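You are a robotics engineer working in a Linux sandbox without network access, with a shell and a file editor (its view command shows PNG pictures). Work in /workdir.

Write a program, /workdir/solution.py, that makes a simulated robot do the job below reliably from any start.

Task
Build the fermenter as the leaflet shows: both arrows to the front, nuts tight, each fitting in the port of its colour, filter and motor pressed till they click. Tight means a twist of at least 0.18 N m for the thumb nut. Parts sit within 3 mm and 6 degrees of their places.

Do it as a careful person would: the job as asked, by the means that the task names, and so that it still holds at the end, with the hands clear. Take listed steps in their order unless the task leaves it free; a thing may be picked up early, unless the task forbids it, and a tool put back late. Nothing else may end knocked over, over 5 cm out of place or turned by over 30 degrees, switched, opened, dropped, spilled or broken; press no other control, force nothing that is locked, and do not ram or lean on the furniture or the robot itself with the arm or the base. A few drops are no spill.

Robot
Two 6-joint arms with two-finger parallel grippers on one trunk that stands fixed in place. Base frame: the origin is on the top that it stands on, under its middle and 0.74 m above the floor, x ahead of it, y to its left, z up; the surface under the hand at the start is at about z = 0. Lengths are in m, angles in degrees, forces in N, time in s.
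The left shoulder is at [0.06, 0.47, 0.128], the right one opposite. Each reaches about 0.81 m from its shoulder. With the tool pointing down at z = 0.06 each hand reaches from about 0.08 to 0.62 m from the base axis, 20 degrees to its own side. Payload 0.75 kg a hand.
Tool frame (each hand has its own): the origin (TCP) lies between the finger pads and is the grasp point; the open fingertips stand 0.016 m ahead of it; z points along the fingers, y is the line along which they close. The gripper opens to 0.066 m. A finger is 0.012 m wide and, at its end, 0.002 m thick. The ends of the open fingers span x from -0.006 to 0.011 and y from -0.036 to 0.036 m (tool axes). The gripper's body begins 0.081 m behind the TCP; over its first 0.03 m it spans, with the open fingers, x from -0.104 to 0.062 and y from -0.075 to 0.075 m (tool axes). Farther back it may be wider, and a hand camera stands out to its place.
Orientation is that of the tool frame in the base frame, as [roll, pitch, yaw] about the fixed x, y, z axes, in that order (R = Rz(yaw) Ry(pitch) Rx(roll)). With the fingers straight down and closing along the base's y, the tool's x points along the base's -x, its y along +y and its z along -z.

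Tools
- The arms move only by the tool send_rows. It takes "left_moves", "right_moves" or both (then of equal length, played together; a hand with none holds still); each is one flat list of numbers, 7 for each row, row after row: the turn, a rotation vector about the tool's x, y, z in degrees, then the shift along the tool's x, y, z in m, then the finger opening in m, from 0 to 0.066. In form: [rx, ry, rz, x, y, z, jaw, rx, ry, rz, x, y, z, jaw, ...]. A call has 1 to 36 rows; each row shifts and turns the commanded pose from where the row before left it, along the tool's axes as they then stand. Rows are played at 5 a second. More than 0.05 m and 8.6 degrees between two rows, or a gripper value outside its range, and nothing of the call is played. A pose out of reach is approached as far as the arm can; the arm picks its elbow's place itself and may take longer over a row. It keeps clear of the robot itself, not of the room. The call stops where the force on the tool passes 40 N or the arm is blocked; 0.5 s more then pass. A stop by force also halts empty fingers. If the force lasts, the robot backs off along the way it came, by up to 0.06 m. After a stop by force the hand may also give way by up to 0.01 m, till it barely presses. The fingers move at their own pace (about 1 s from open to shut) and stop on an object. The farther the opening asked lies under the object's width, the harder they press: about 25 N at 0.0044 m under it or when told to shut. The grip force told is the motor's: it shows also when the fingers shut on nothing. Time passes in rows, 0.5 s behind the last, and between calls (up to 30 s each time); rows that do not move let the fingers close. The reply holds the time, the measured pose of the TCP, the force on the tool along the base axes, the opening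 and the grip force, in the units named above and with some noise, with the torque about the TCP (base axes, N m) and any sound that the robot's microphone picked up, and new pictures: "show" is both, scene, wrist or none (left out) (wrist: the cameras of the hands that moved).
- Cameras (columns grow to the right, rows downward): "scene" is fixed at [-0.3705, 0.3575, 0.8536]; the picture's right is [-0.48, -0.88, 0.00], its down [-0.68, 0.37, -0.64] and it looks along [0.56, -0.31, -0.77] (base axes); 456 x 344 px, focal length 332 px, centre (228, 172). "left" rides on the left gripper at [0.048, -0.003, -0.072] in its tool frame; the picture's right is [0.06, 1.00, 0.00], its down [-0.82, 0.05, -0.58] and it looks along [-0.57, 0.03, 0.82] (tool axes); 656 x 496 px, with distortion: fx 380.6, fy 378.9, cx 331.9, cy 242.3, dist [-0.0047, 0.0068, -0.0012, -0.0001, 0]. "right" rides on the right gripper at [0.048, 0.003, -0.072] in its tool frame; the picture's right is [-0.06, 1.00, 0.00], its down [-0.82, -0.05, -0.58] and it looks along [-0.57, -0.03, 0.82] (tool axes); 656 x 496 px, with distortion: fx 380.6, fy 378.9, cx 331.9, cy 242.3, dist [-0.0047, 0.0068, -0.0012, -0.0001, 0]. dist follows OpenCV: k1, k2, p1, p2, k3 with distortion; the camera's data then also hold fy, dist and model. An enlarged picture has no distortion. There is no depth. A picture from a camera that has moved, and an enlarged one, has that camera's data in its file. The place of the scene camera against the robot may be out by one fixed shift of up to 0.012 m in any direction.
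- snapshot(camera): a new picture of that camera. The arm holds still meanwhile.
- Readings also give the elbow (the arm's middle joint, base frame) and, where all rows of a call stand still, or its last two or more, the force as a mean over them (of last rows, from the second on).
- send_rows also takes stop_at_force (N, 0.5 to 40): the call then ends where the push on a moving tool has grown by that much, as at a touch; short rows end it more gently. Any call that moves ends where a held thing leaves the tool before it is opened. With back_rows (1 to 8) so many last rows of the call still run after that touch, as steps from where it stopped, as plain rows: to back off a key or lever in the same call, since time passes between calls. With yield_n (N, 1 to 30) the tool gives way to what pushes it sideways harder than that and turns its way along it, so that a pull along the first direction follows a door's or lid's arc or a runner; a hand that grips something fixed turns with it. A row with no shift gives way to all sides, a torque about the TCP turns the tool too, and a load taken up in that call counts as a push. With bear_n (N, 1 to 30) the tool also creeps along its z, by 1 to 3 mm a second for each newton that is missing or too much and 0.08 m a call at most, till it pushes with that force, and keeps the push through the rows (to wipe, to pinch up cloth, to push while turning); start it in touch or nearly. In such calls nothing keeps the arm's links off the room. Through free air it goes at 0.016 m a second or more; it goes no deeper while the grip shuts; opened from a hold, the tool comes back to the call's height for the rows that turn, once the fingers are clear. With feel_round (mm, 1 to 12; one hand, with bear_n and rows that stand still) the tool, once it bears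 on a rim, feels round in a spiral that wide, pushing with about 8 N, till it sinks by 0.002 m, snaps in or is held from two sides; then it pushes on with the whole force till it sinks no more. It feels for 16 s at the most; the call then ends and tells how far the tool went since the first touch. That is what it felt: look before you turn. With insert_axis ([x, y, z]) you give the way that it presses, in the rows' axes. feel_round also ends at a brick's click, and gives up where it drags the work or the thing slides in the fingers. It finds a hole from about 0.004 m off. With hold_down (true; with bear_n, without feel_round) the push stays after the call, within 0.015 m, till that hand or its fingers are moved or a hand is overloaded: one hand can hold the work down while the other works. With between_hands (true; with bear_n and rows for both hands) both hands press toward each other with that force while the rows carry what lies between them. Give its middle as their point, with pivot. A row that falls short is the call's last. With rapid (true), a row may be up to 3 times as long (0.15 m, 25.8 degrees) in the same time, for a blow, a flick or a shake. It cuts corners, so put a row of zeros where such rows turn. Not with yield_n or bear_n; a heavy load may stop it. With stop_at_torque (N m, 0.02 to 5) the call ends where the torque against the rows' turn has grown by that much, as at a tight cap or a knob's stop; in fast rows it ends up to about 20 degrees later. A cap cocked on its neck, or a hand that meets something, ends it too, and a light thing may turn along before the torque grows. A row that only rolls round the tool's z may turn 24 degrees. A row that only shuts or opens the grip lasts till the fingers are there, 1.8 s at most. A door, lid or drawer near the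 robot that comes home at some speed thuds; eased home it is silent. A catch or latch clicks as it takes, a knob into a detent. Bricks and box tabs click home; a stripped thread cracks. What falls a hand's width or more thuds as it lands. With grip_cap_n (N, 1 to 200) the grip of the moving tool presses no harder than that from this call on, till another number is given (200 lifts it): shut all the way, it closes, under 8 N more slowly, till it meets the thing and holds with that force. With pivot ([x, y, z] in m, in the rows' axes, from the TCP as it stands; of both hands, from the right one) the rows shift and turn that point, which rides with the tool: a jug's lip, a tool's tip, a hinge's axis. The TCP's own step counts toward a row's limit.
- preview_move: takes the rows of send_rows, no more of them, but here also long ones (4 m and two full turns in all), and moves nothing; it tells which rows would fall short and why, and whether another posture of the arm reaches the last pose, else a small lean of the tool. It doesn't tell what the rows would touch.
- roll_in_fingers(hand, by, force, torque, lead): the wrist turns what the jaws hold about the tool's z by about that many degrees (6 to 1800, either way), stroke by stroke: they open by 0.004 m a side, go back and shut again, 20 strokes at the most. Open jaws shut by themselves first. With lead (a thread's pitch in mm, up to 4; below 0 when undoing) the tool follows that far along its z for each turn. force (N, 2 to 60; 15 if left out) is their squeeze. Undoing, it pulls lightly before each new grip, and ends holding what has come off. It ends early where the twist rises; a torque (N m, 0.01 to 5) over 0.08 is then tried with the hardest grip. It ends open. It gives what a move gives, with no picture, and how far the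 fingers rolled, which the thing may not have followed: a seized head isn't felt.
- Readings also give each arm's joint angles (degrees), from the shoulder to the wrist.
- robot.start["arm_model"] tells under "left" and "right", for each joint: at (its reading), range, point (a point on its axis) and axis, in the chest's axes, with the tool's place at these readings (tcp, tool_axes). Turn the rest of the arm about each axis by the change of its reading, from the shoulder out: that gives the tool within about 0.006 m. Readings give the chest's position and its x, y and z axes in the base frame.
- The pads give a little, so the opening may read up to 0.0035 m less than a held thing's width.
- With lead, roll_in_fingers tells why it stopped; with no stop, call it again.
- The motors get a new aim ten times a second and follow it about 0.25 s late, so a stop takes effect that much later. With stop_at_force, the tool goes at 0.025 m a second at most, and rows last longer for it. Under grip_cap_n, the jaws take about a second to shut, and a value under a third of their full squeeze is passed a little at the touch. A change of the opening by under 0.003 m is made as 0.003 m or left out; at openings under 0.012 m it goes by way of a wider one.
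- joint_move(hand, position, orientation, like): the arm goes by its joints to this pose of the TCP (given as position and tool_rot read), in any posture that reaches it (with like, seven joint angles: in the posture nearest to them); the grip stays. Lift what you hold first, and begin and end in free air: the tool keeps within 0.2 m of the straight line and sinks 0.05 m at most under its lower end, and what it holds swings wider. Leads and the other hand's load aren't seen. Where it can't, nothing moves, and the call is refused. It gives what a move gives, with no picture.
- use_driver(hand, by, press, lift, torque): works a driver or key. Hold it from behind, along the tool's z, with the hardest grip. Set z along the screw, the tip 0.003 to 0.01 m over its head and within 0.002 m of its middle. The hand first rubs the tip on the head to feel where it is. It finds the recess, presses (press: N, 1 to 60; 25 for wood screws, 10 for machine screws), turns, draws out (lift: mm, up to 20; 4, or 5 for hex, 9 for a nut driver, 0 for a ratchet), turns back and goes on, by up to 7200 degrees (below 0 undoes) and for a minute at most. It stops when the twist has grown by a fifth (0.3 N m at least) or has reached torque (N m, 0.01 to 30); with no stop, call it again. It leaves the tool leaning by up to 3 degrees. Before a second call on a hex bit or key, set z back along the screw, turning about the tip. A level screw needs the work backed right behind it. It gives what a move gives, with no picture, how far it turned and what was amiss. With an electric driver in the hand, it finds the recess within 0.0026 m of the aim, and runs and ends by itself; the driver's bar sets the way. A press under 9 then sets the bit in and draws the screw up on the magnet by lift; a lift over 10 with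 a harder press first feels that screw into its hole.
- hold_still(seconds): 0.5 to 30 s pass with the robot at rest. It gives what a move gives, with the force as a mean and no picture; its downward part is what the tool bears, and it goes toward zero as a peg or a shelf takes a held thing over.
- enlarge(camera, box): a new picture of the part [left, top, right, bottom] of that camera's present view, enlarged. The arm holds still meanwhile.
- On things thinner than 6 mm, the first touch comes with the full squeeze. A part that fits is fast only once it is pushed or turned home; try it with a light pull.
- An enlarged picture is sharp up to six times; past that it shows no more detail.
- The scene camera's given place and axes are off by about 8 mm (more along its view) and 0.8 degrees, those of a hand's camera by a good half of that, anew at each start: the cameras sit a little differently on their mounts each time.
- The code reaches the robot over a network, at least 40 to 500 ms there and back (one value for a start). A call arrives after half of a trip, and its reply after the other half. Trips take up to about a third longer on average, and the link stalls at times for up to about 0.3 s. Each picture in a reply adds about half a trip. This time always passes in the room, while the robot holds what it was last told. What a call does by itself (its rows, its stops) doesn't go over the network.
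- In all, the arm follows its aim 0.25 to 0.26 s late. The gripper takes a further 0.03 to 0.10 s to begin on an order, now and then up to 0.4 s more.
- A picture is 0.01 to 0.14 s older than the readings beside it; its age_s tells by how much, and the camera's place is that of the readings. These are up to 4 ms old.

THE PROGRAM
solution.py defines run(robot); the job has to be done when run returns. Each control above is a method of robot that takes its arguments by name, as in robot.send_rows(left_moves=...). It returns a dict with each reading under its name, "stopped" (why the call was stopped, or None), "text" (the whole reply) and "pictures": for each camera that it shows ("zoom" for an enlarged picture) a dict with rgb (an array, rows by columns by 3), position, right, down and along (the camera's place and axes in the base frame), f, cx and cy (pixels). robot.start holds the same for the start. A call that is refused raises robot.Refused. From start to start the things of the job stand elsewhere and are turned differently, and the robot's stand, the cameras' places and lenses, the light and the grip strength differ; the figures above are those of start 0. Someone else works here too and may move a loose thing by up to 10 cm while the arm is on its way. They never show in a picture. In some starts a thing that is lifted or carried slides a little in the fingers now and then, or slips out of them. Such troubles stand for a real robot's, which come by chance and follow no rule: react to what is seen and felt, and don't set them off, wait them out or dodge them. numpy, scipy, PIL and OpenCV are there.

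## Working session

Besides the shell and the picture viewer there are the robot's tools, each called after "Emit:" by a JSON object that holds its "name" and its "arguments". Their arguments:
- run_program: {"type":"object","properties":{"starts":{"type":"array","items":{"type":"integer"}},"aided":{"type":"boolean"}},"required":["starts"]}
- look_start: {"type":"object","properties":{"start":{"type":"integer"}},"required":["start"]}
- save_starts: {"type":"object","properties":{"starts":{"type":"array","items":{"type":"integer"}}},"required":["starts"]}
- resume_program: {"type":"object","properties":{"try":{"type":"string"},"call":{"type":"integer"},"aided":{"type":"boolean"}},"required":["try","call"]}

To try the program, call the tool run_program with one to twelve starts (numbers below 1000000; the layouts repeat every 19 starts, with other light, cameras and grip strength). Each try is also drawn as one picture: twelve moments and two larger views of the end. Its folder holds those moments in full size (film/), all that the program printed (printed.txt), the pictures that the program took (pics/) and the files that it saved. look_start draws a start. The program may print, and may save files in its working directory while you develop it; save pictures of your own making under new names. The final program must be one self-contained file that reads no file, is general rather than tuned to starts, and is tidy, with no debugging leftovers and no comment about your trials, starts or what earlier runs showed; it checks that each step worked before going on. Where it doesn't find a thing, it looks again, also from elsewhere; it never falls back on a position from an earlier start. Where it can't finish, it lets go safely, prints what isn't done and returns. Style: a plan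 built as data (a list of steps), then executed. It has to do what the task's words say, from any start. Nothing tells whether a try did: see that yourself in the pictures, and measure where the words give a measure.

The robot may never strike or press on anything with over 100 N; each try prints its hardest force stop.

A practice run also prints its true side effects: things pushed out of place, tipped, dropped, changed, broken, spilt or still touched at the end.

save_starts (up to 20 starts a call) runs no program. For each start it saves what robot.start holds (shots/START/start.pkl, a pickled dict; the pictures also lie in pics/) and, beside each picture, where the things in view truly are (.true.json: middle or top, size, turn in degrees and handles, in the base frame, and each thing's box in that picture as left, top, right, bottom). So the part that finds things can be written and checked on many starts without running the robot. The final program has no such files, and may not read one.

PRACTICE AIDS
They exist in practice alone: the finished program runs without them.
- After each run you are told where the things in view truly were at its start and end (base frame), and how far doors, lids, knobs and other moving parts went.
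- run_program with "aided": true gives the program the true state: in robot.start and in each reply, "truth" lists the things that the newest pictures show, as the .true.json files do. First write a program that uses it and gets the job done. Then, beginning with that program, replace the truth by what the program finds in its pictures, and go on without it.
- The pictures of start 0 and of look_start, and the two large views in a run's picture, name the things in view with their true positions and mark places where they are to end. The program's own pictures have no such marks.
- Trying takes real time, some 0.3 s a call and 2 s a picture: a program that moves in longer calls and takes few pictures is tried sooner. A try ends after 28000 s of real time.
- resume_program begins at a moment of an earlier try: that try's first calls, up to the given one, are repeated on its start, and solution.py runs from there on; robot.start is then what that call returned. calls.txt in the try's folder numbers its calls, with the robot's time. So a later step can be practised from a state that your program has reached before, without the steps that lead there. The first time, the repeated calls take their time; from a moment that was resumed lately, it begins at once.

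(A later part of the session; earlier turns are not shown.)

```bash
cd /workdir && cat src/30_parts.py src/40_kin.py src/45_room.py
```

```text
# ----------------------------------------------------------------- the parts
# Each part has its axis along z. The stand's and the plate's arrows point along
# -y. A fitting has its origin where its collar rests on the plate or holder.

AXIS = (0.0, 0.0)
RIM, STUD_TOP, STUD_OUT, VESSEL_FLOOR = 0.138, 0.159, 0.078, 0.036
PLATE_TOP, BOSS_TOP, PORT_OUT = 0.008, 0.034, 0.034
SHAFT_TOP, NUT_TOP, MOTOR_TOP, CAP_TOP, FILTER_TOP, HOLDER_TOP = 0.146, 0.0172, 0.077, 0.030, 0.0227, 0.104
PORTS = {colour: rz(angle)[:2, 0] * PORT_OUT
         for colour, angle in dict(yellow=18, dark=90, green=162, red=234, blue=306).items()}
SLOTS = {name: np.array([0.055 * i, 0.028 * j]) for name, (i, j) in dict(
    red=(1, 1), blue=(0, 1), green=(-1, -1), yellow=(0, -1), filter=(1, -1), condenser=(-1, 1)).items()}
COLOURS = dict(green="green", yellow="yellow", blue="blue", red="red", condenser="dark", filter="bright", motor="teal")
NUTS = ("first nut", "second nut")
RODS = dict(yellow=(0.080, 0.003), blue=(0.085, 0.006), red=(0.085, 0.006), green=(0.090, 0.003),
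            condenser=(0.020, 0.006))  # length and radius


def add_arrow(shape, tip, z):
    corners = [(0, -tip, z), (0.009, 0.012 - tip, z), (-0.009, 0.012 - tip, z)]
    for k in range(3):
        shape.line(corners[k - 1], corners[k], "dark", 6)


def add_flange(shape, top, lug_end, lug_side):
    """The round flange with two lugs that the stand and the plate share."""
    for side in (0, 180):
        shape.circle(AXIS, top, 0.06, n=44, arc=(side + 13, side + 167))
        lug = np.array([[0.061, -lug_side, top], [lug_end, -lug_side, top],
                        [lug_end, lug_side, top], [0.061, lug_side, top]]) @ rz(side).T
        for a, b in zip(lug, lug[1:]):
            shape.line(a, b, n=8)
        shape.solid.blocks.append((lug.min(0) - 0.008 * Z, lug.max(0)))


def stand_shape(covered=False):
    shape, base = Shape(), 0.030
    corners = np.array([[-0.095, -0.08, 0], [0.095, -0.08, 0], [0.095, 0.08, 0], [-0.095, 0.08, 0]])
    for a, b in zip(corners, np.roll(corners, -1, 0)):
        points, along = a + np.outer(np.linspace(0.06, 0.94, 24), b - a), unit(b - a)
        inward = np.cross(Z, along)
        shape.add(points + 0.0008 * inward + base * Z, along, inward, "bright", inward)
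    add_arrow(shape, 0.074, base)
    shape.cylinder(AXIS, base, RIM - 0.016, 0.052, n=0)
    for x in (-STUD_OUT, STUD_OUT):
        shape.cylinder((x, 0), base, RIM - 0.008, 0.006, n=14)
        shape.circle((x, 0), base, 0.006, n=10, half=1)
    if not covered:
        add_flange(shape, RIM, 0.086, 0.008)
        shape.circle(AXIS, RIM, 0.051, n=48, half=-1)
        shape.circle(AXIS, RIM - 0.003, 0.048, n=64)
        shape.solid.rings += [(RIM, 0.051, 0.06), (RIM - 0.003, 0.048, 0.06), (RIM - 0.008, 0.048, 0.06)]
        for x in (-STUD_OUT, STUD_OUT):
            shape.cylinder((x, 0), RIM, STUD_TOP - 0.002, 0.003, n=5)
    return shape


def plate_shape():
    shape = Shape()
    for colour, bore in dict(yellow=0.0034, dark=0.0073, green=0.0032, red=0.0061, blue=0.0061).items():
        shape.circle(PORTS[colour], PLATE_TOP, 0.0133, colour, 40)
        shape.circle(PORTS[colour], PLATE_TOP, bore, n=14)
    add_flange(shape, PLATE_TOP, 0.090, 0.012)
    add_arrow(shape, 0.057, PLATE_TOP)
    shape.cylinder(AXIS, 0, PLATE_TOP, 0.06, n=0)
    shape.cylinder(AXIS, PLATE_TOP, BOSS_TOP - 0.001, 0.013, n=6)
    shape.circle(AXIS, PLATE_TOP, 0.013, n=20, half=1)
    for x in (-STUD_OUT, STUD_OUT):
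        shape.circle((x, 0), PLATE_TOP, 0.0036, n=10)
    return shape


def shaft_shape():
    shape = Shape()
    shape.circle(AXIS, 0.004, 0.047, n=72)
    shape.circle(AXIS, 0.004, 0.040, n=60)
    shape.cylinder(AXIS, 0.075, SHAFT_TOP - 0.005, 0.005, n=18)
    shape.circle(AXIS, SHAFT_TOP, 0.0025, n=10, half=-1)
    shape.cylinder(AXIS, 0.02, 0.065, 0.019, n=0)
    return shape


def nut_shape():
    shape = Shape()
    shape.cylinder(AXIS, 0.006, NUT_TOP, 0.0135, "brass", 4)
    shape.circle(AXIS, NUT_TOP, 0.0135, "brass", 48, half=-1)
    shape.circle(AXIS, NUT_TOP, 0.0135, n=30, half=1)
    shape.circle(AXIS, 0.006, 0.0135, "brass", 48, half=1)
    shape.circle(AXIS, NUT_TOP, 0.0031, "dark", 14)
    return shape


def motor_shape():
    shape = Shape()
    shape.cylinder(AXIS, 0.024, MOTOR_TOP - 0.004, 0.018, "teal", 28)
    shape.cylinder(AXIS, 0, 0.024, 0.018, n=10)
    shape.circle(AXIS, 0.024, 0.018, "teal", 64, half=1, inward=Z)
    shape.circle(AXIS, 0, 0.018, n=48)
    shape.circle(AXIS, MOTOR_TOP, 0.016, n=32)
    return shape


def leaflet_shape():
    shape, sheet = Shape(), pose(rx(61), (0, -0.1, 0.007))
    outline = [(-0.21, 0.28), (-0.21, 0), (0.21, 0), (0.21, 0.28)]
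    picture = [(0.06, 0.012), (0.14, 0.012), (0.14, 0.081), (0.06, 0.081), (0.06, 0.012)]
    for corners, key in ((outline, "bright"), (picture, "dark"), ([(0, 0.01), (0, 0.27)], "any"),
                         ([(-0.2, 0.098), (0.2, 0.098)], "any")):
        corners = apply(sheet, np.c_[corners, np.zeros(len(corners))])
        for a, b in zip(corners, corners[1:]):
            shape.line(a, b, key, int(norm(b - a) / 0.006), sheet[:3, 2])
    return shape


def add_head(shape, name, at=AXIS, z=0.0):
    """What shows of a fitting above the plate or the holder."""
    if name == "condenser":
        shape.cylinder(at, z, z + 0.058, 0.0114, "dark", 20)
        shape.circle(at, z, 0.0114, "dark", 36, half=1)
        shape.circle(at, z + 0.058, 0.0114, "dark", 20, half=-1)
        shape.cylinder(at, z, z + 0.074, 0.005, n=0)
    elif name == "filter":
        shape.cylinder(at, z, z + 0.014, 0.007, n=5)
        shape.circle(at, z, 0.007, n=20, half=1)
        shape.cylinder(at, z + 0.014, z + FILTER_TOP, 0.0125, n=4)
        shape.circle(at, z + 0.014, 0.0125, n=32, half=1)
        shape.circle(at, z + FILTER_TOP, 0.0125, "bright", 44)
        shape.cylinder(at, z, z + 0.035, 0.003, n=0)
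    else:
        shape.cylinder(at, z, z + CAP_TOP - 0.001, 0.0099, name, 12)
        shape.circle(at, z + 0.0003, 0.0099, name, 32, half=1)
        shape.circle(at, z + CAP_TOP - 0.001, 0.0099, name, 32, half=-1)
        shape.cylinder(at, z, z + 0.040, 0.0035, n=0)
    return shape


def fitting_shape(name):
    shape = add_head(Shape(), name)
    if name in RODS:
        length, radius = RODS[name]
        shape.cylinder(AXIS, 0.004 - length, 0, radius, n=int(length / 0.003))
        shape.circle(AXIS, -length, radius - 0.002, n=12, half=1)
    return shape


def holder_shape(stock):
    shape = Shape()
    corners = np.array([[-1, -1, 0], [1, -1, 0], [1, 1, 0], [-1, 1, 0]]) * (0.085, 0.055, 0) + HOLDER_TOP * Z
    for k in range(4):
        shape.line(corners[k - 1], corners[k], n=28)
    for name in stock:
        add_head(shape, name, SLOTS[name], HOLDER_TOP)
    return shape



# ---------------------------------------------------------------- kinematics
# Joints: waist, shoulder, elbow, forearm roll, wrist pitch, wrist roll.

UPPER_ARM, FOREARM, HAND, UPPER_ARM_SET = 0.30594, 0.3, 0.1997, 78.69
JOINT_LOW = np.array([-170, -100, 35, -120, 15, -170])
JOINT_HIGH = np.array([170, 66, 158, 120, 122, 170])


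def euler(order, *angles):
    return Rotation.from_euler(order, np.stack(angles, -1), degrees=True).as_matrix()


def links(shoulder, q):
    """Elbow, wrist, the forearm's axes and the tool pose, for one posture or many."""
    q = np.asarray(q, float).T
    forearm = euler("ZY", q[0], q[1] + q[2] - 90)
    elbow = shoulder + UPPER_ARM * euler("ZY", q[0], q[1] - UPPER_ARM_SET)[..., 0]
    wrist = elbow + FOREARM * forearm[..., 0]
    T = np.zeros(q.shape[1:] + (4, 4))
    T[..., :3, :3] = forearm @ euler("XYX", *q[3:]) @ ry(90)
    T[..., :3, 3], T[..., 3, 3] = wrist + HAND * T[..., :3, 2], 1
    return elbow, wrist, forearm, T


def forward(shoulder, q):
    return links(shoulder, q)[3]


def backward(shoulder, T):
    """The joints for one tool pose or many; out of reach, the elbow comes out straight."""
    wrist = T[..., :3, 3] - HAND * T[..., :3, 2] - shoulder
    span = np.clip(norm(wrist, axis=-1), 0.02, UPPER_ARM + FOREARM - 1e-6)
    waist = np.degrees(np.arctan2(wrist[..., 1], wrist[..., 0]))
    rise = np.degrees(np.arctan2(wrist[..., 2], norm(wrist[..., :2], axis=-1)))
    upper = rise + np.degrees(np.arccos((UPPER_ARM ** 2 + span ** 2 - FOREARM ** 2) / (2 * UPPER_ARM * span)))
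    lower = rise - np.degrees(np.arccos((FOREARM ** 2 + span ** 2 - UPPER_ARM ** 2) / (2 * FOREARM * span)))
    hand = np.swapaxes(euler("ZY", waist, -lower), -1, -2) @ T[..., :3, :3] @ ry(-90)
    arm = np.stack([waist, UPPER_ARM_SET - upper, 90 - UPPER_ARM_SET + upper - lower], -1)
    return np.concatenate([arm, Rotation.from_matrix(hand).as_euler("XYX", degrees=True)], -1)


def joint_twists(shoulder, q):
    """The twist in the base frame for a radian of each joint, as columns."""
    elbow, wrist, forearm, T = links(shoulder, q)
    axes = np.array([Z, forearm[:, 1], forearm[:, 1], forearm[:, 0], (forearm @ rx(q[3]))[:, 1], T[:3, 2]])
    return np.c_[axes, np.cross([shoulder, shoulder, elbow, wrist, wrist, wrist], axes)].T


class ArmModel:
    """Turns an arm's readings into true poses, by errors that Calibration estimates."""

    # Spreads of the errors: six joint offsets, a twist of the base, a twist of the camera.
    SPREAD = np.r_[np.radians([0.7, 0.3, 0.4, 2.2, 2.5, 2.2, 0.3, 0.3, 0.01]), 0.007, 0.004, 0.002,
                   np.radians([0.35, 0.35, 0.35]), 0.004, 0.004, 0.004]

    def __init__(self, shoulder, mount):
        self.shoulder, self.nominal_mount, self.errors = shoulder, mount, np.zeros(18)

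    def base(self):
        return shift(*self.shoulder) @ untwist(self.errors[6:12]) @ shift(*-self.shoulder)

    def mount(self):
        return self.nominal_mount @ untwist(self.errors[12:])

    def tool(self, q):
        return self.base() @ forward(self.shoulder, q + np.degrees(self.errors[:6]))

    def joints(self, T):
        return backward(self.shoulder, inv(self.base()) @ T) - np.degrees(self.errors[:6])

    def camera(self, q):
        """The camera's pose, and its twist in the base frame for a unit of each error."""
        place = self.tool(q) @ self.mount()
        joints = joint_twists(self.shoulder, q + np.degrees(self.errors[:6]))
        return place, np.hstack([joints, adjoint(shift(*self.shoulder)), adjoint(place)])


def tempered(weight, floor):
    """A fit's weight, made no surer than the covariance floor allows."""
    return weight @ inv(3 * np.eye(6) + floor @ weight)


class Calibration:
    """Estimates both arms' errors from all sightings of level things of known height."""

    def __init__(self, models):
        self.models, self.marks, self.sightings, self.finger_fits = models, [], [], []
        self.covariance = np.diag(np.tile(ArmModel.SPREAD, len(models)) ** 2)

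    def columns(self, model):
        return slice(18 * self.models.index(model), 18 * self.models.index(model) + 18)

    def doubt(self, model, q):
        """Covariance of a camera's pose, in the base frame."""
        J = model.camera(q)[1]
        return J @ self.covariance[self.columns(model), self.columns(model)] @ J.T

    def add_fingers(self, model, fit):
        self.finger_fits.append((model, fit.T, tempered(fit.weight, spread(0.5, 0.0003))))
        self.solve()

    def add_sighting(self, model, q, mark, fit):
        """Takes in a fit of a thing; gives the thing's mark, a new one if it has none or has been moved."""
        weight = tempered(fit.weight, spread(0.1, 0.0002))
        if mark is not None:
            miss, J, _ = self.equation(model, q, mark, fit.T, weight)
            if miss @ weight @ inv(np.eye(6) + J @ self.covariance @ J.T @ weight) @ miss > 60:
                mark = None
        if mark is None:
            mark, T = len(self.marks), model.camera(q)[0] @ fit.T
            self.marks.append(pose(rz(heading(T[:, 0])), (*T[:2, 3], 0)))
        self.sightings.append((model, q, mark, fit.T, weight))
        self.solve()
        return mark

    def equation(self, model, q, mark, T, weight):
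        """How far a sighting misses its mark, and how that changes with each unknown."""
        first, (place, moves) = 18 * len(self.models), model.camera(q)
        J = np.zeros((6, first + 3 * len(self.marks)))
        J[:, self.columns(model)] = -adjoint(inv(self.marks[mark])) @ moves
        J[2:5, first + 3 * mark:first + 3 * mark + 3] = np.eye(3)
        return twist(inv(place @ T) @ self.marks[mark]), J, weight

    def equations(self, size):
        for sighting in self.sightings:
            yield self.equation(*sighting)
        for model, T, weight in self.finger_fits:
            J = np.zeros((6, size))
            J[:, self.columns(model)][:, 12:] = -adjoint(model.mount())
            yield twist(inv(model.mount() @ T)), J, weight

    def solve(self):
        first = 18 * len(self.models)
        prior = np.r_[np.tile(ArmModel.SPREAD, len(self.models)), np.ones(3 * len(self.marks))] ** -2
        for tolerance in (1e3, 100, 15, 15):
            normal = np.diag(prior)
            pull = -prior * np.concatenate([m.errors for m in self.models] + [np.zeros(3 * len(self.marks))])
            for miss, J, weight in self.equations(len(prior)):
                weight = weight / (1 + miss @ weight @ miss / tolerance)
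                normal += J.T @ weight @ J
                pull -= J.T @ weight @ miss
            step = np.linalg.solve(normal, pull)
            for model in self.models:
                model.errors = model.errors + step[self.columns(model)]
            self.marks = [T @ untwist(np.r_[0, 0, s, 0]) for T, s in zip(self.marks, step[first:].reshape(-1, 3))]
        self.covariance = inv(normal)

# ------------------------------------------------------- the hand and the room

OPEN = 0.066
PAD = np.array([0, 0, 0.008])  # the middle of the pads' touch, in the tool frame
TILTS, SPINS = np.arange(-110, 111, 10), np.arange(0, 360, 10)
ROUGH_HAND = np.array([(0, 0, -0.02, 0.055), (0, 0, -0.095, 0.08), (-0.085, 0, -0.12, 0.04), (0, 0, -0.16, 0.045)])
FINGER_EDGE = np.array([[0.0135, 0.0188, -0.015], [0.0086, 0.0019, 0.016], [0.0086, 0, 0.016],
                        [-0.001, 0, 0.016], [-0.024, 0.0065, -0.035]])


def finger_edge(width, side):
    """A finger's outline as the hand's own camera sees it, in the tool frame."""
    return (FINGER_EDGE + width / 2 * Y) * (1, side, 1)


def finger_shape(width):
    shape = Shape()
    for side in (-1, 1):
        edge = finger_edge(width, side)
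        for a, b, inward, n in zip(edge, edge[1:], (-side * Y, -X, side * Y, side * Y), (24, 2, 12, 24)):
            shape.add(a + np.outer((np.arange(n) + 0.5) / n, b - a), unit(b - a), inward, "dark")
    return shape


def finger_mask(view, mount, width):
    """The pixels that the fingers and their carriages cover."""
    mask = np.zeros(view.blind.shape, np.uint8)
    for side in (-1, 1):
        edge = view.project(apply(inv(mount), finger_edge(width, side)))
        carriage = edge[0] + (edge[1] - edge[0]) * 0.05
        root = edge[3] + (edge[4] - edge[3]) * 3
        border = side * 10 * view.size[0]
        outline = [(border, carriage[1]), carriage, *edge[1:], root, (border, root[1])]
        cv2.fillPoly(mask, [np.rint(outline).astype(np.int32)], 1)
    return cv2.dilate(mask, np.ones((9, 9))) > 0


def hand_solid(width):
    """The hand as it blocks the other camera's view, in the tool frame."""
    blocks = [((-0.045, -0.075, -0.2), (0.065, 0.075, -0.075))]
    for low, high, back, front, thick in ((-0.006, 0.0115, 0.005, 0.016, 0.006), (-0.015, 0.017, -0.015, 0.005, 0.019),
                                          (-0.029, 0.026, -0.08, -0.015, 0.028)):
        for y in (width / 2, -width / 2 - thick):
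            blocks.append(((low, y, back), (high, y + thick, front)))
    return Solid(blocks=blocks)


def hand_balls(width):
    """Balls (x, y, z, radius) that fill the hand, in the tool frame."""
    balls = [(0.052, 0, -0.08, 0.015), (-0.095, 0, -0.119, 0.03), (-0.06, 0, -0.13, 0.024),
             (-0.005, 0, -0.135, 0.04), (0, 0, -0.175, 0.04)]
    balls += [(x, y, -0.093, 0.018) for x in (-0.027, 0.010) for y in np.linspace(-0.06, 0.06, 7)]
    for back in (-0.0148, -0.011, -0.006, 0, 0.008, 0.018, 0.03, 0.043, 0.056, 0.069):
        half = np.interp(back, [-0.016, 0.042, 0.075], [0.001, 0.0123, 0.014])
        low = np.interp(back, [-0.016, 0.035, 0.056], [-0.001, -0.024, -0.029])
        high = np.interp(back, [-0.016, 0.048], [0.0086, 0.0255])
        balls += [(x, side * (width / 2 + half), -back, half)
                  for x in np.linspace(low + half, high - half, 3) for side in (-1, 1)]
    return np.array(balls)


def arm_balls(shoulder, postures, carried):
    """Centres and radii of the balls of an arm in many postures, with those its tool carries."""
    elbow, wrist, _, T = links(shoulder, postures)
    along = np.linspace(0.2, 1, 5)[:, None]
    centres = np.concatenate([shoulder + along * (elbow - shoulder)[:, None],
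                              elbow[:, None] + along * (wrist - elbow)[:, None],
                              carried[:, :3] @ np.swapaxes(T[:, :3, :3], 1, 2) + T[:, None, :3, 3]], axis=1)
    return centres, np.r_[np.full(10, 0.045), carried[:, 3]]


class Thing:
    """A part or an obstacle, and where it was last seen."""

    def __init__(self, name, shape, bulk, hold=0.0, radius=0.0, T=None):
        self.name, self.shape, self.bulk, self.T = name, shape, bulk, T
        self.hold, self.radius = hold, radius  # where along its axis it is gripped, and its radius there
        heights = [z for drum in bulk.drums for z in drum[2:4]] + [end[2] for block in bulk.blocks for end in block]
        self.tip, self.top = min(heights), max(heights)
        self.mark, self.lost, self.clicked = None, T is None, False

    def lying(self):
        """The pose in which a turned part lies on its side, with its axis toward x."""
        rims = np.array([(z, radius) for *_, low, high, radius in self.bulk.drums for z in (low, high)])
        masses = [(high - low) * radius for *_, low, high, radius in self.bulk.drums]
        middle, leans = np.average(rims[:, 0], weights=np.repeat(masses, 2)), np.arange(-25, 25, 0.25)
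        heights = ((rims - (middle, 0)) @ (np.sin(np.radians(leans)), np.cos(np.radians(leans)))).max(0)
        best = np.argmin(heights + 1e-4 * np.abs(leans))
        return pose(ry(90 + leans[best]), heights[best] * Z) @ shift(z=-middle)

    def levelled(self, T):
        """A pose with its axis set to the nearest slope at which the thing can rest."""
        slope = min((1, -1, self.lying()[2, 2] if self.radius else 1), key=lambda slope: abs(slope - T[2, 2]))
        true = unit(T[:3, 2] * (1, 1, 0)) * np.sqrt(1 - slope ** 2) + slope * Z
        return pose(swing(T[:3, 2], true) @ T[:3, :3], T[:3, 3])

    def grips(self):
        """Tool poses in the part's frame, for each tilt against its axis and each spin about it."""
        return np.array([[pose(rz(spin) @ ry(180 - tilt), self.hold * Z) @ shift(*-PAD) for spin in SPINS]
                         for tilt in TILTS])


def turned(*drums):
    """A solid of drums (low, high, radius) on one axis."""
    return Solid([(*AXIS, *drum) for drum in drums])


def fitting(name):
    drums = dict(condenser=[(0, 0.060, 0.0114), (0.060, 0.074, 0.005)],
                 filter=[(0, 0.014, 0.007), (0.014, FILTER_TOP, 0.0125), (FILTER_TOP, 0.035, 0.003)]
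                 ).get(name, [(0, CAP_TOP, 0.01), (CAP_TOP, 0.040, 0.003)])
    hold, radius = dict(condenser=(0.044, 0.0114), filter=(0.0155, 0.0125)).get(name, (0.016, 0.01))
    if name in RODS:
        drums.append((-RODS[name][0], 0, RODS[name][1]))
    return Thing(name, fitting_shape(name), turned(*drums), hold, radius)


def inventory():
    stand, plate = turned((0, RIM, 0.06)), turned((0, PLATE_TOP, 0.06), (PLATE_TOP, BOSS_TOP, 0.013))
    stand.blocks.append(((-0.095, -0.083, 0), (0.095, 0.08, 0.03)))
    for x in (-STUD_OUT, STUD_OUT):
        stand.drums += [(x, 0, 0, RIM, 0.011), (x, 0, RIM, STUD_TOP, 0.003)]
        plate.drums.append((x, 0, 0, PLATE_TOP, 0.015))
    board = [((-0.21, -0.105 + 0.14 * k / 8, 0), (0.21, 0.1, 0.27 * (k + 1) / 8)) for k in range(8)]
    things = [
        Thing("stand", stand_shape(), stand),
        Thing("holder", holder_shape(SLOTS), Solid(blocks=[((-0.085, -0.055, 0), (0.085, 0.055, HOLDER_TOP))])),
        Thing("leaflet", leaflet_shape(), Solid(blocks=board)),
        Thing("shaft", shaft_shape(), turned((0, 0.006, 0.047), (0, 0.07, 0.022), (0.07, SHAFT_TOP, 0.005)), 0.12, 0.005),
        Thing("plate", plate_shape(), plate, 0.021, 0.013),
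        Thing("motor", motor_shape(), turned((0, MOTOR_TOP, 0.018), (MOTOR_TOP, 0.083, 0.006)), 0.058, 0.018),
        *(Thing(name, nut_shape(), turned((0, NUT_TOP, 0.0135)), 0.013, 0.0135) for name in NUTS),
        *map(fitting, SLOTS)]
    return {thing.name: thing for thing in things}
```

```bash
cd /workdir && cat src/50_arm.py src/60_bench.py
```

```text
# ------------------------------------------------------------------- an arm


class Trouble(Exception):
    """A step did not go as it should."""


def eased(count):
    """Shares of a way, for so many rows, that start and end gently."""
    return (1 - np.cos(np.pi * np.arange(1, count + 1) / count)) / 2


def between(A, B, shares):
    """Poses on the straight way from A to B."""
    turn = rotvec(inv(A) @ B)
    return np.array([pose(A[:3, :3] @ rot(s * turn), A[:3, 3] + s * (B - A)[:3, 3]) for s in shares])


def steps_between(poses):
    """The turns (degrees) and shifts that lead from each pose to the next."""
    steps = inv(poses[:-1]) @ poses[1:]
    return np.c_[np.degrees(Rotation.from_matrix(steps[:, :3, :3]).as_rotvec()), steps[:, :3, 3]]


class Arm:
    """Brings one tool to true poses in spite of its joints' sag and friction."""

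    SAG = np.array([0, -0.7, -0.5, 0, 0, 0])  # how far a joint's command lies from where it comes to
    FRICTION = np.array([0.04, 0.42, 0.2, 0.08, 0.1, 0.0])  # and how much further before it moves
    STIFFNESS = np.radians([43, 265, 227, 78, 37, 10])  # N m a degree

    def __init__(self, robot, side):
        self.robot, self.side, self.jaw, self.heard = robot, side, OPEN, ""
        self.part, self.held = None, None  # the part in the fingers, and its pose in the tool frame
        self.shoulder = np.add(robot.start["chest position"], robot.start["arm_model"][side]["point"][1])
        self.read(robot.start)
        self.first_view = View(robot.start["pictures"][side])
        self.model = ArmModel(self.shoulder, inv(forward(self.shoulder, self.q)) @ self.first_view.told)
        self.sag, self.aim = self.SAG, self.q + self.SAG

    def read(self, reply):
        R = Rotation.from_euler("xyz", reply[self.side + "_tool_rot"], degrees=True).as_matrix()
        self.q = backward(self.shoulder, pose(R, reply[self.side + "_position"]))
        self.width = reply[self.side + "_width"]
        self.torque = np.array(reply[self.side + "_torque"])
        self.heard += str(reply.get("heard") or "")
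        return reply

    def tool(self):
        return self.model.tool(self.q)

    def send(self, rows, **options):
        rows = np.c_[rows, np.full(len(rows), self.jaw)]
        reply = self.read(self.robot.send_rows(**{self.side + "_moves": rows.ravel().tolist()}, **options))
        if reply["stopped"]:
            self.aim = self.q
        if self.part and self.width < 0.6 * self.part.radius:
            part, self.part = self.part, None
            part.lost, part.T = True, shift(*self.tool()[:2, 3], -1)
            raise Trouble(f"the {part.name} slipped from the fingers")
        return reply

    def grip(self, jaw, **options):
        self.jaw = min(jaw, OPEN)
        return self.send(np.zeros((1, 6)), **options)

    def roll(self, angle, **options):
        """Turns the tool about its own axis."""
        count = int(np.ceil(abs(angle) / 23 + 1e-6))
        self.aim = self.aim + (0, 0, 0, 0, 0, angle)
        return self.send(np.outer([1] * count + [0], (0, 0, angle / count, 0, 0, 0)), **options)

    def play(self, aims, **options):
        """Commands the joints to one aim after the other."""
        rows, self.aim = steps_between(forward(self.shoulder, np.vstack([self.aim, aims]))), aims[-1]
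        for part in np.array_split(rows, int(np.ceil(len(rows) / 36))):
            reply = self.send(part, **options)
            if reply["stopped"]:
                break
        return reply

    def follow(self, postures, free=True, **options):
        """Leads the joints through postures; in free air it also learns their present sag."""
        before, lead, aims, anchor = self.q, self.aim - self.q, [], self.q
        for posture in postures:
            moving = np.abs(posture - anchor) > 0.05
            lead = np.where(moving, self.sag + self.FRICTION * np.sign(posture - anchor), lead)
            anchor = np.where(moving, posture, anchor)
            aims.append(anchor + lead)
        reply = self.play(aims, **options)
        if free and not reply["stopped"]:
            lag, way = self.aim - self.q, np.sign(lead - self.sag)
            dragged = ((self.q - before) * way > 0.06) & (np.abs(self.q - before) < 8)
            self.sag = np.where(dragged, lag - way * self.FRICTION,
                                np.clip(self.sag, lag - self.FRICTION, lag + self.FRICTION))
        return reply

    def line(self, T, pace=0.012, **options):
        """Goes straight to a pose, at a mean of pace metres a row."""
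        step = twist(inv(self.tool()) @ T)
        count = int(np.ceil(max(norm(step[3:]) / pace, np.degrees(norm(step[:3])) / 4, 1)))
        return self.follow(self.model.joints(between(self.tool(), T, [*eased(count), 1])), **options)

    def settle(self, T, tip=(0, 0, 0), within=0.0006):
        """Corrects until a point of the tool frame is where the pose T has it."""
        for _ in range(2):
            if np.degrees(norm(rotvec(inv(T) @ self.tool()))) > 0.6:
                self.line(T)
        for _ in range(7):
            miss = apply(T, tip) - apply(self.tool(), tip)
            if norm(miss[:2]) < within and abs(miss[2]) < 0.002:
                return
            self.line(shift(*miss) @ self.tool())
        if norm(apply(T, tip) - apply(self.tool(), tip)) > 0.006:
            raise Trouble(f"the {self.side} arm does not get where it should")

    def press(self, force, point, rows=4):
        """Bears down with so many newtons at a point that rests on something."""
        torques = joint_twists(self.shoulder, self.q).T @ np.r_[np.cross(point, -force * Z), -force * Z]
        aim = self.q + self.sag + torques / self.STIFFNESS + self.FRICTION * np.tanh(torques)
        return self.play(self.aim + np.outer([*eased(rows), 1], aim - self.aim))


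# ------------------------------------------------- the bench: seeing and moving


class Bench:
    """Both arms, and what they know of the things on the table."""

    def __init__(self, robot):
        self.robot, self.things, self.last_seen = robot, inventory(), {}
        self.stock = [self.things[name] for name in SLOTS]  # the fittings that are still in the holder
        self.built = [self.things["stand"]]
        self.arms = [Arm(robot, side) for side in ("left", "right")]
        self.calibration = Calibration([arm.model for arm in self.arms])
        foot = turned((0, 0.025, 0.105), (0, 0.09, 0.075), (0, 0.16, 0.055))
        self.fixtures = [Thing("trunk", None, turned((0, 0.1, 0.052), (0, 1, 0.03)), T=pose())]
        self.fixtures += [Thing("foot", None, foot, T=shift(*arm.shoulder[:2])) for arm in self.arms]

    def partner(self, arm):
        return self.arms[1 - self.arms.index(arm)]

    def restock(self, parts):
        self.stock, self.things["holder"].shape = parts, holder_shape([part.name for part in parts])

    def room(self, points, thing):
        """How far points are from everything but one thing."""
        others = [other for other in [*self.things.values(), *self.fixtures] if other is not thing and not other.lost]
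        return np.min([other.bulk.distance(apply(inv(other.T), points)) for other in others if other.T is not None], 0)

    # Seeing

    def look(self, arm, around=None, span=0.09):
        """A hand's picture; given a point, enlarged to what lies within span of it."""
        if around is None:
            view = View(self.robot.snapshot(camera=arm.side)["pictures"][arm.side])
        else:
            point, lens = apply(inv(arm.model.camera(arm.q)[0]), around), arm.first_view
            half = np.clip(span * lens.K[0, 0] / point[2] / lens.size[1], 0.1, 0.5) * lens.size
            middle = np.clip(lens.project(point), half, lens.size - half)
            box = np.r_[middle - half, middle + half].astype(int).tolist()
            view = View(self.robot.enlarge(camera=arm.side, box=box)["pictures"]["zoom"])
        view.arm, view.width = arm, arm.width
        view.q = backward(arm.shoulder, view.told @ inv(arm.model.nominal_mount))
        return self.placed(view)

    def placed(self, view):
        """Brings a view's place and blind spots in line with what is now known of its arm."""
        view.place = view.arm.model.camera(view.q)[0]
        view.blind = finger_mask(view, view.arm.model.mount(), view.width)
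        return view

    def screen(self, view, wanted):
        """Tells a view of all that may hide a wanted thing."""
        other, seen = self.partner(view.arm), [wanted] + self.stock * (wanted.name == "holder")
        solids = [(thing.bulk, thing.T) for thing in self.things.values() if thing not in seen and thing.T is not None]
        solids += [(arm.part.bulk, arm.tool() @ arm.held) for arm in self.arms if arm.part and arm.part not in seen]
        solids.append((hand_solid(other.width), other.tool()))
        view.screens = [(solid, inv(T) @ view.place) for solid, T in solids]

    def learn_fingers(self, view):
        """Finds where the camera sits against the fingers."""
        shape, guess, doubt = finger_shape(view.width), inv(view.arm.model.nominal_mount), spread(0.35, 0.004)
        view.blind[:], view.screens = False, []
        rough = match(view, shape, [guess], doubt, 45)
        fit = refine(view, shape, guess, doubt, rough.T, (12, 8, 6, 4, 3, 2, 1.4, 1, 1))
        if fit.good(0.6):
            self.calibration.add_fingers(view.arm.model, fit)
        return fit

    def fit(self, view, thing, guesses, aside, yaw=1.0, up=0.0007, lean=0.3, reach=None):
        """Fits a thing that is at one of the guessed poses, give or take so many metres and degrees."""
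        self.screen(view, thing)
        middle = shift(*np.mean(guesses, 0)[:3] @ (0, 0, thing.top / 2, 1))
        doubt = self.calibration.doubt(view.arm.model, view.q)
        doubt += carry(middle, spread(np.array([lean, lean, yaw]), np.array([aside, aside, up])))
        far = 2.5 * np.sqrt(np.linalg.eigvalsh(carry(inv(middle), doubt)[3:, 3:])[-1])
        reach = reach or np.clip(far * view.K[0, 0] / norm((middle - view.place)[:3, 3]), 6, 60)
        return match(view, thing.shape, inv(view.place) @ np.array(guesses), carry(inv(view.place), doubt), reach)

    def note(self, view, thing, fit, landmark=False):
        """Takes a fit as a thing's place; a landmark also corrects the arms, and so all that they have seen."""
        thing.lost, self.last_seen[thing] = False, (view.arm.model, view.q, fit.T)
        if landmark:
            thing.mark = self.calibration.add_sighting(view.arm.model, view.q, thing.mark, fit)
        for other in self.last_seen if landmark else [thing]:
            model, q, T = self.last_seen[other]
            self.set_down(other, model.camera(q)[0] @ T)

    def set_down(self, thing, T):
        """Gives a thing a new place, and takes along what is joined to it."""
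        before, thing.T = thing.T, thing.levelled(T)
        for part in set(self.built) - {thing} if thing in self.built else ():
            part.T = thing.T @ inv(before) @ part.T
        for part in self.stock if thing.name == "holder" else ():
            part.lost, part.T = False, thing.T @ shift(*SLOTS[part.name], HOLDER_TOP)

    def check(self, view, thing, aside):
        """Measures a thing anew that should be within so many metres of its place."""
        fit = self.fit(view, thing, [thing.T], aside, 400 * aside)
        if not fit.good(0.7):
            wider = self.fit(view, thing, [pose(rz(yaw) @ thing.T[:3, :3], thing.T[:3, 3]) for yaw in range(-9, 10, 3)],
                             0.01, 3)
            fit = wider if wider.good(0.6) and wider.merit > 1.5 * fit.merit else fit
        if fit.refuted():
            thing.lost = True
            raise Trouble(f"the {thing.name} is not where it was")
        if fit.good(0.5, len(thing.shape.edges) / 6):
            self.note(view, thing, fit)

    # Moving

    def carried(self, width, part, held):
        """The balls of a hand, with those of a part that has the pose held in it."""
        if part is None:
            return hand_balls(width)
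        balls = part.bulk.balls()
        return np.vstack([hand_balls(width), np.c_[apply(held, balls[:, :3]), balls[:, 3]]])

    def clearance(self, arm, postures, carried, ignore=(), partner_at=()):
        """The least gap to anything, and to the other arm in some postures, for each posture."""
        centres, radii = arm_balls(arm.shoulder, postures + np.degrees(arm.model.errors[:6]), carried)
        centres = apply(arm.model.base(), centres)
        gaps = centres[..., 2].copy()
        for thing in [*self.things.values(), *self.fixtures]:
            if thing.T is not None and thing not in ignore:
                first = 10 if thing in self.fixtures[1:] else 0
                distance = thing.bulk.distance(apply(inv(thing.T), centres[:, first:]))
                gaps[:, first:] = np.minimum(gaps[:, first:], distance)
        for q in partner_at:
            others, sizes = arm_balls(self.partner(arm).shoulder, q[None], ROUGH_HAND)
            gaps = np.minimum(gaps, (norm(centres[:, :, None] - others[0], axis=-1) - sizes - 0.02).min(-1))
        return (gaps - radii).min(1)

    def strain(self, arm, poses, carried, ignore=(), partner_at=(), least=0.001):
        """How ill each tool pose suits an arm: infinite where it can't be taken."""
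        q = arm.model.joints(poses)
        slack = np.minimum(q - JOINT_LOW, JOINT_HIGH - q).min(1)
        tips, body = (norm((poses @ (0, 0, z, 1))[:, :2] - arm.shoulder[:2], axis=1) for z in (0, -0.093))
        able = (slack > 0) & (tips > 0.128) & (body > 0.138 + 0.06 * np.minimum(np.abs(q[:, 5]) / 90, 1))
        cost = np.full(len(q), np.inf)
        if able.any():
            q, gap = q[able], self.clearance(arm, q[able], carried, ignore, partner_at)
            cost[able] = np.where(gap < least, np.inf, 0.006 / np.clip(gap, 0.001, 0.02))
            cost[able] += 6 / np.clip(slack[able] + 3, 3, 20) + (q[:, 3] / 50) ** 2 + (q[:, 5] / 150) ** 2
        return cost

    def route(self, arm, goal):
        """Corner postures of a clear way to the posture goal."""
        carried, other = self.carried(max(arm.width, arm.jaw), arm.part, arm.held), [self.partner(arm).q]
        ends = np.array([arm.q, goal])
        end_gaps = self.clearance(arm, ends, carried, (), other) - 0.0015
        end_points = forward(arm.shoulder, ends)[:, :3, 3]

        def length(a, b):
            return norm((a - b) * (1, 1.2, 0.8, 0.5, 0.5, 0.3))

        def clear(a, b, margin, ramp):
            way = np.linspace(a, b, 2 + int(length(a, b) / 1.5))
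            gone = norm(forward(arm.shoulder, way)[:, None, :3, 3] - end_points, axis=-1)
            needed = np.minimum(margin, (end_gaps + ramp * gone).min(1))
            return np.all(self.clearance(arm, way, carried, (), other) >= needed)

        def raised(q):
            T, outward = forward(arm.shoulder, q), rz(q[0])[:, 0]
            poses = [shift(*(up * Z + out * outward)) @ T for up in (0.03, 0.07, 0.12, 0.18, 0.25)
                     for out in (0, -0.05, -0.13, 0.05)]
            lifted = [q - (0, angle, 0, 0, 0, 0) for angle in (5, 12, 20)]
            return [p for p in [*backward(arm.shoulder, np.array(poses)), *lifted]
                    if np.all((p > JOINT_LOW) & (p < JOINT_HIGH))]

        for rule in ((0.025, 0.3), (0.015, 0.1), (0.005, 0.0)):
            if clear(*ends, *rule):
                return [goal]
            outs, ins = ([q] + [p for p in raised(q) if clear(q, p, *rule)] for q in ends)
            pairs = sorted(((a, b) for a in outs for b in ins),
                           key=lambda pair: length(ends[0], pair[0]) + length(*pair) + length(pair[1], goal))
            for a, b in pairs[::1 + len(pairs) // 120]:
                if clear(a, b, *rule):
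                    return [a, b, goal]
        raise Trouble(f"the {arm.side} arm has no clear way")

    def travel(self, arm, T):
        """Brings the tool to a pose by a way that keeps clear of everything."""
        start, postures = arm.q, []
        for corner in self.route(arm, arm.model.joints(T)):
            steps = steps_between(forward(arm.shoulder, np.linspace(start, corner, 11)))
            count = 10 * max(norm(steps[:, :3], axis=1).max() / 4.8, norm(steps[:, 3:], axis=1).max() / 0.025)
            postures += list(start + np.outer(eased(int(np.ceil(count))), corner - start))
            start = corner
        arm.aim, arm.sag = arm.aim - arm.sag + arm.SAG, arm.SAG
        stopped = arm.follow(postures + [start])["stopped"]
        if stopped:
            raise Trouble(f"the {arm.side} arm was stopped: {stopped}")

    def lookout(self, arm, inward, reach=0.19):
        """A pose high over the table, turned so many degrees toward the other arm."""
        turn = rz(-inward * np.sign(arm.shoulder[1]))
        return pose(turn @ ry(190), arm.shoulder + turn @ (reach, 0, 0.19))

    def park(self, arm):
        home = self.lookout(arm, 0) @ pose(ry(-10))
        if norm(arm.tool()[:3, 3] - home[:3, 3]) > 0.06:
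            self.travel(arm, home)

    def viewpoint(self, arm, point, distance, avoid=()):
        """A tool pose from which the camera sees a point, from another side than the poses in avoid."""
        aim = arm.model.mount() @ pose(rx(8)) @ shift(z=distance)
        poses = np.array([pose(rz(spin) @ ry(180 - tilt), point) @ shift(*-aim[:3, 3])
                          for spin in range(0, 360, 15) for tilt in (-20, -10, 0, 10, 20, 30)])
        cost = self.strain(arm, poses, hand_balls(OPEN), least=0.02) + 4 * (1 + poses[:, 2, 2])
        for other in avoid:
            cost += 0.1 / (0.01 + norm(poses[:, :3, 0] - other[:3, 0], axis=1) ** 2 / 4)
        if np.isinf(cost.min()):
            raise Trouble(f"the {arm.side} hand has no place to look from")
        return poses[np.argmin(cost)]

    def watchpoint(self, arm, point, along, partner_at):
        """A tool pose from which the camera sees a point from the side, best along a given line."""
        aims = [apply(arm.model.mount() @ pose(rx(-10)), distance * Z) for distance in (0.25, 0.31, 0.38)]
        poses = np.array([pose(rz(spin) @ ry(180 - tilt), point) @ shift(*-aim)
                          for spin in range(0, 360, 10) for tilt in (5, 15, 25) for aim in aims])
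        sight = unit((poses @ arm.model.mount())[:, :3, 3] - point)
        cost = self.strain(arm, poses, hand_balls(OPEN), (), partner_at, 0.03) + 4 * (1 - (sight @ along) ** 2)
        cost += 2 * norm(poses[:, :3, 3] - point, axis=1) + norm(poses - arm.tool(), axis=(1, 2)) / 2
        return poses[np.argmin(cost)] if np.isfinite(cost.min()) else None
```

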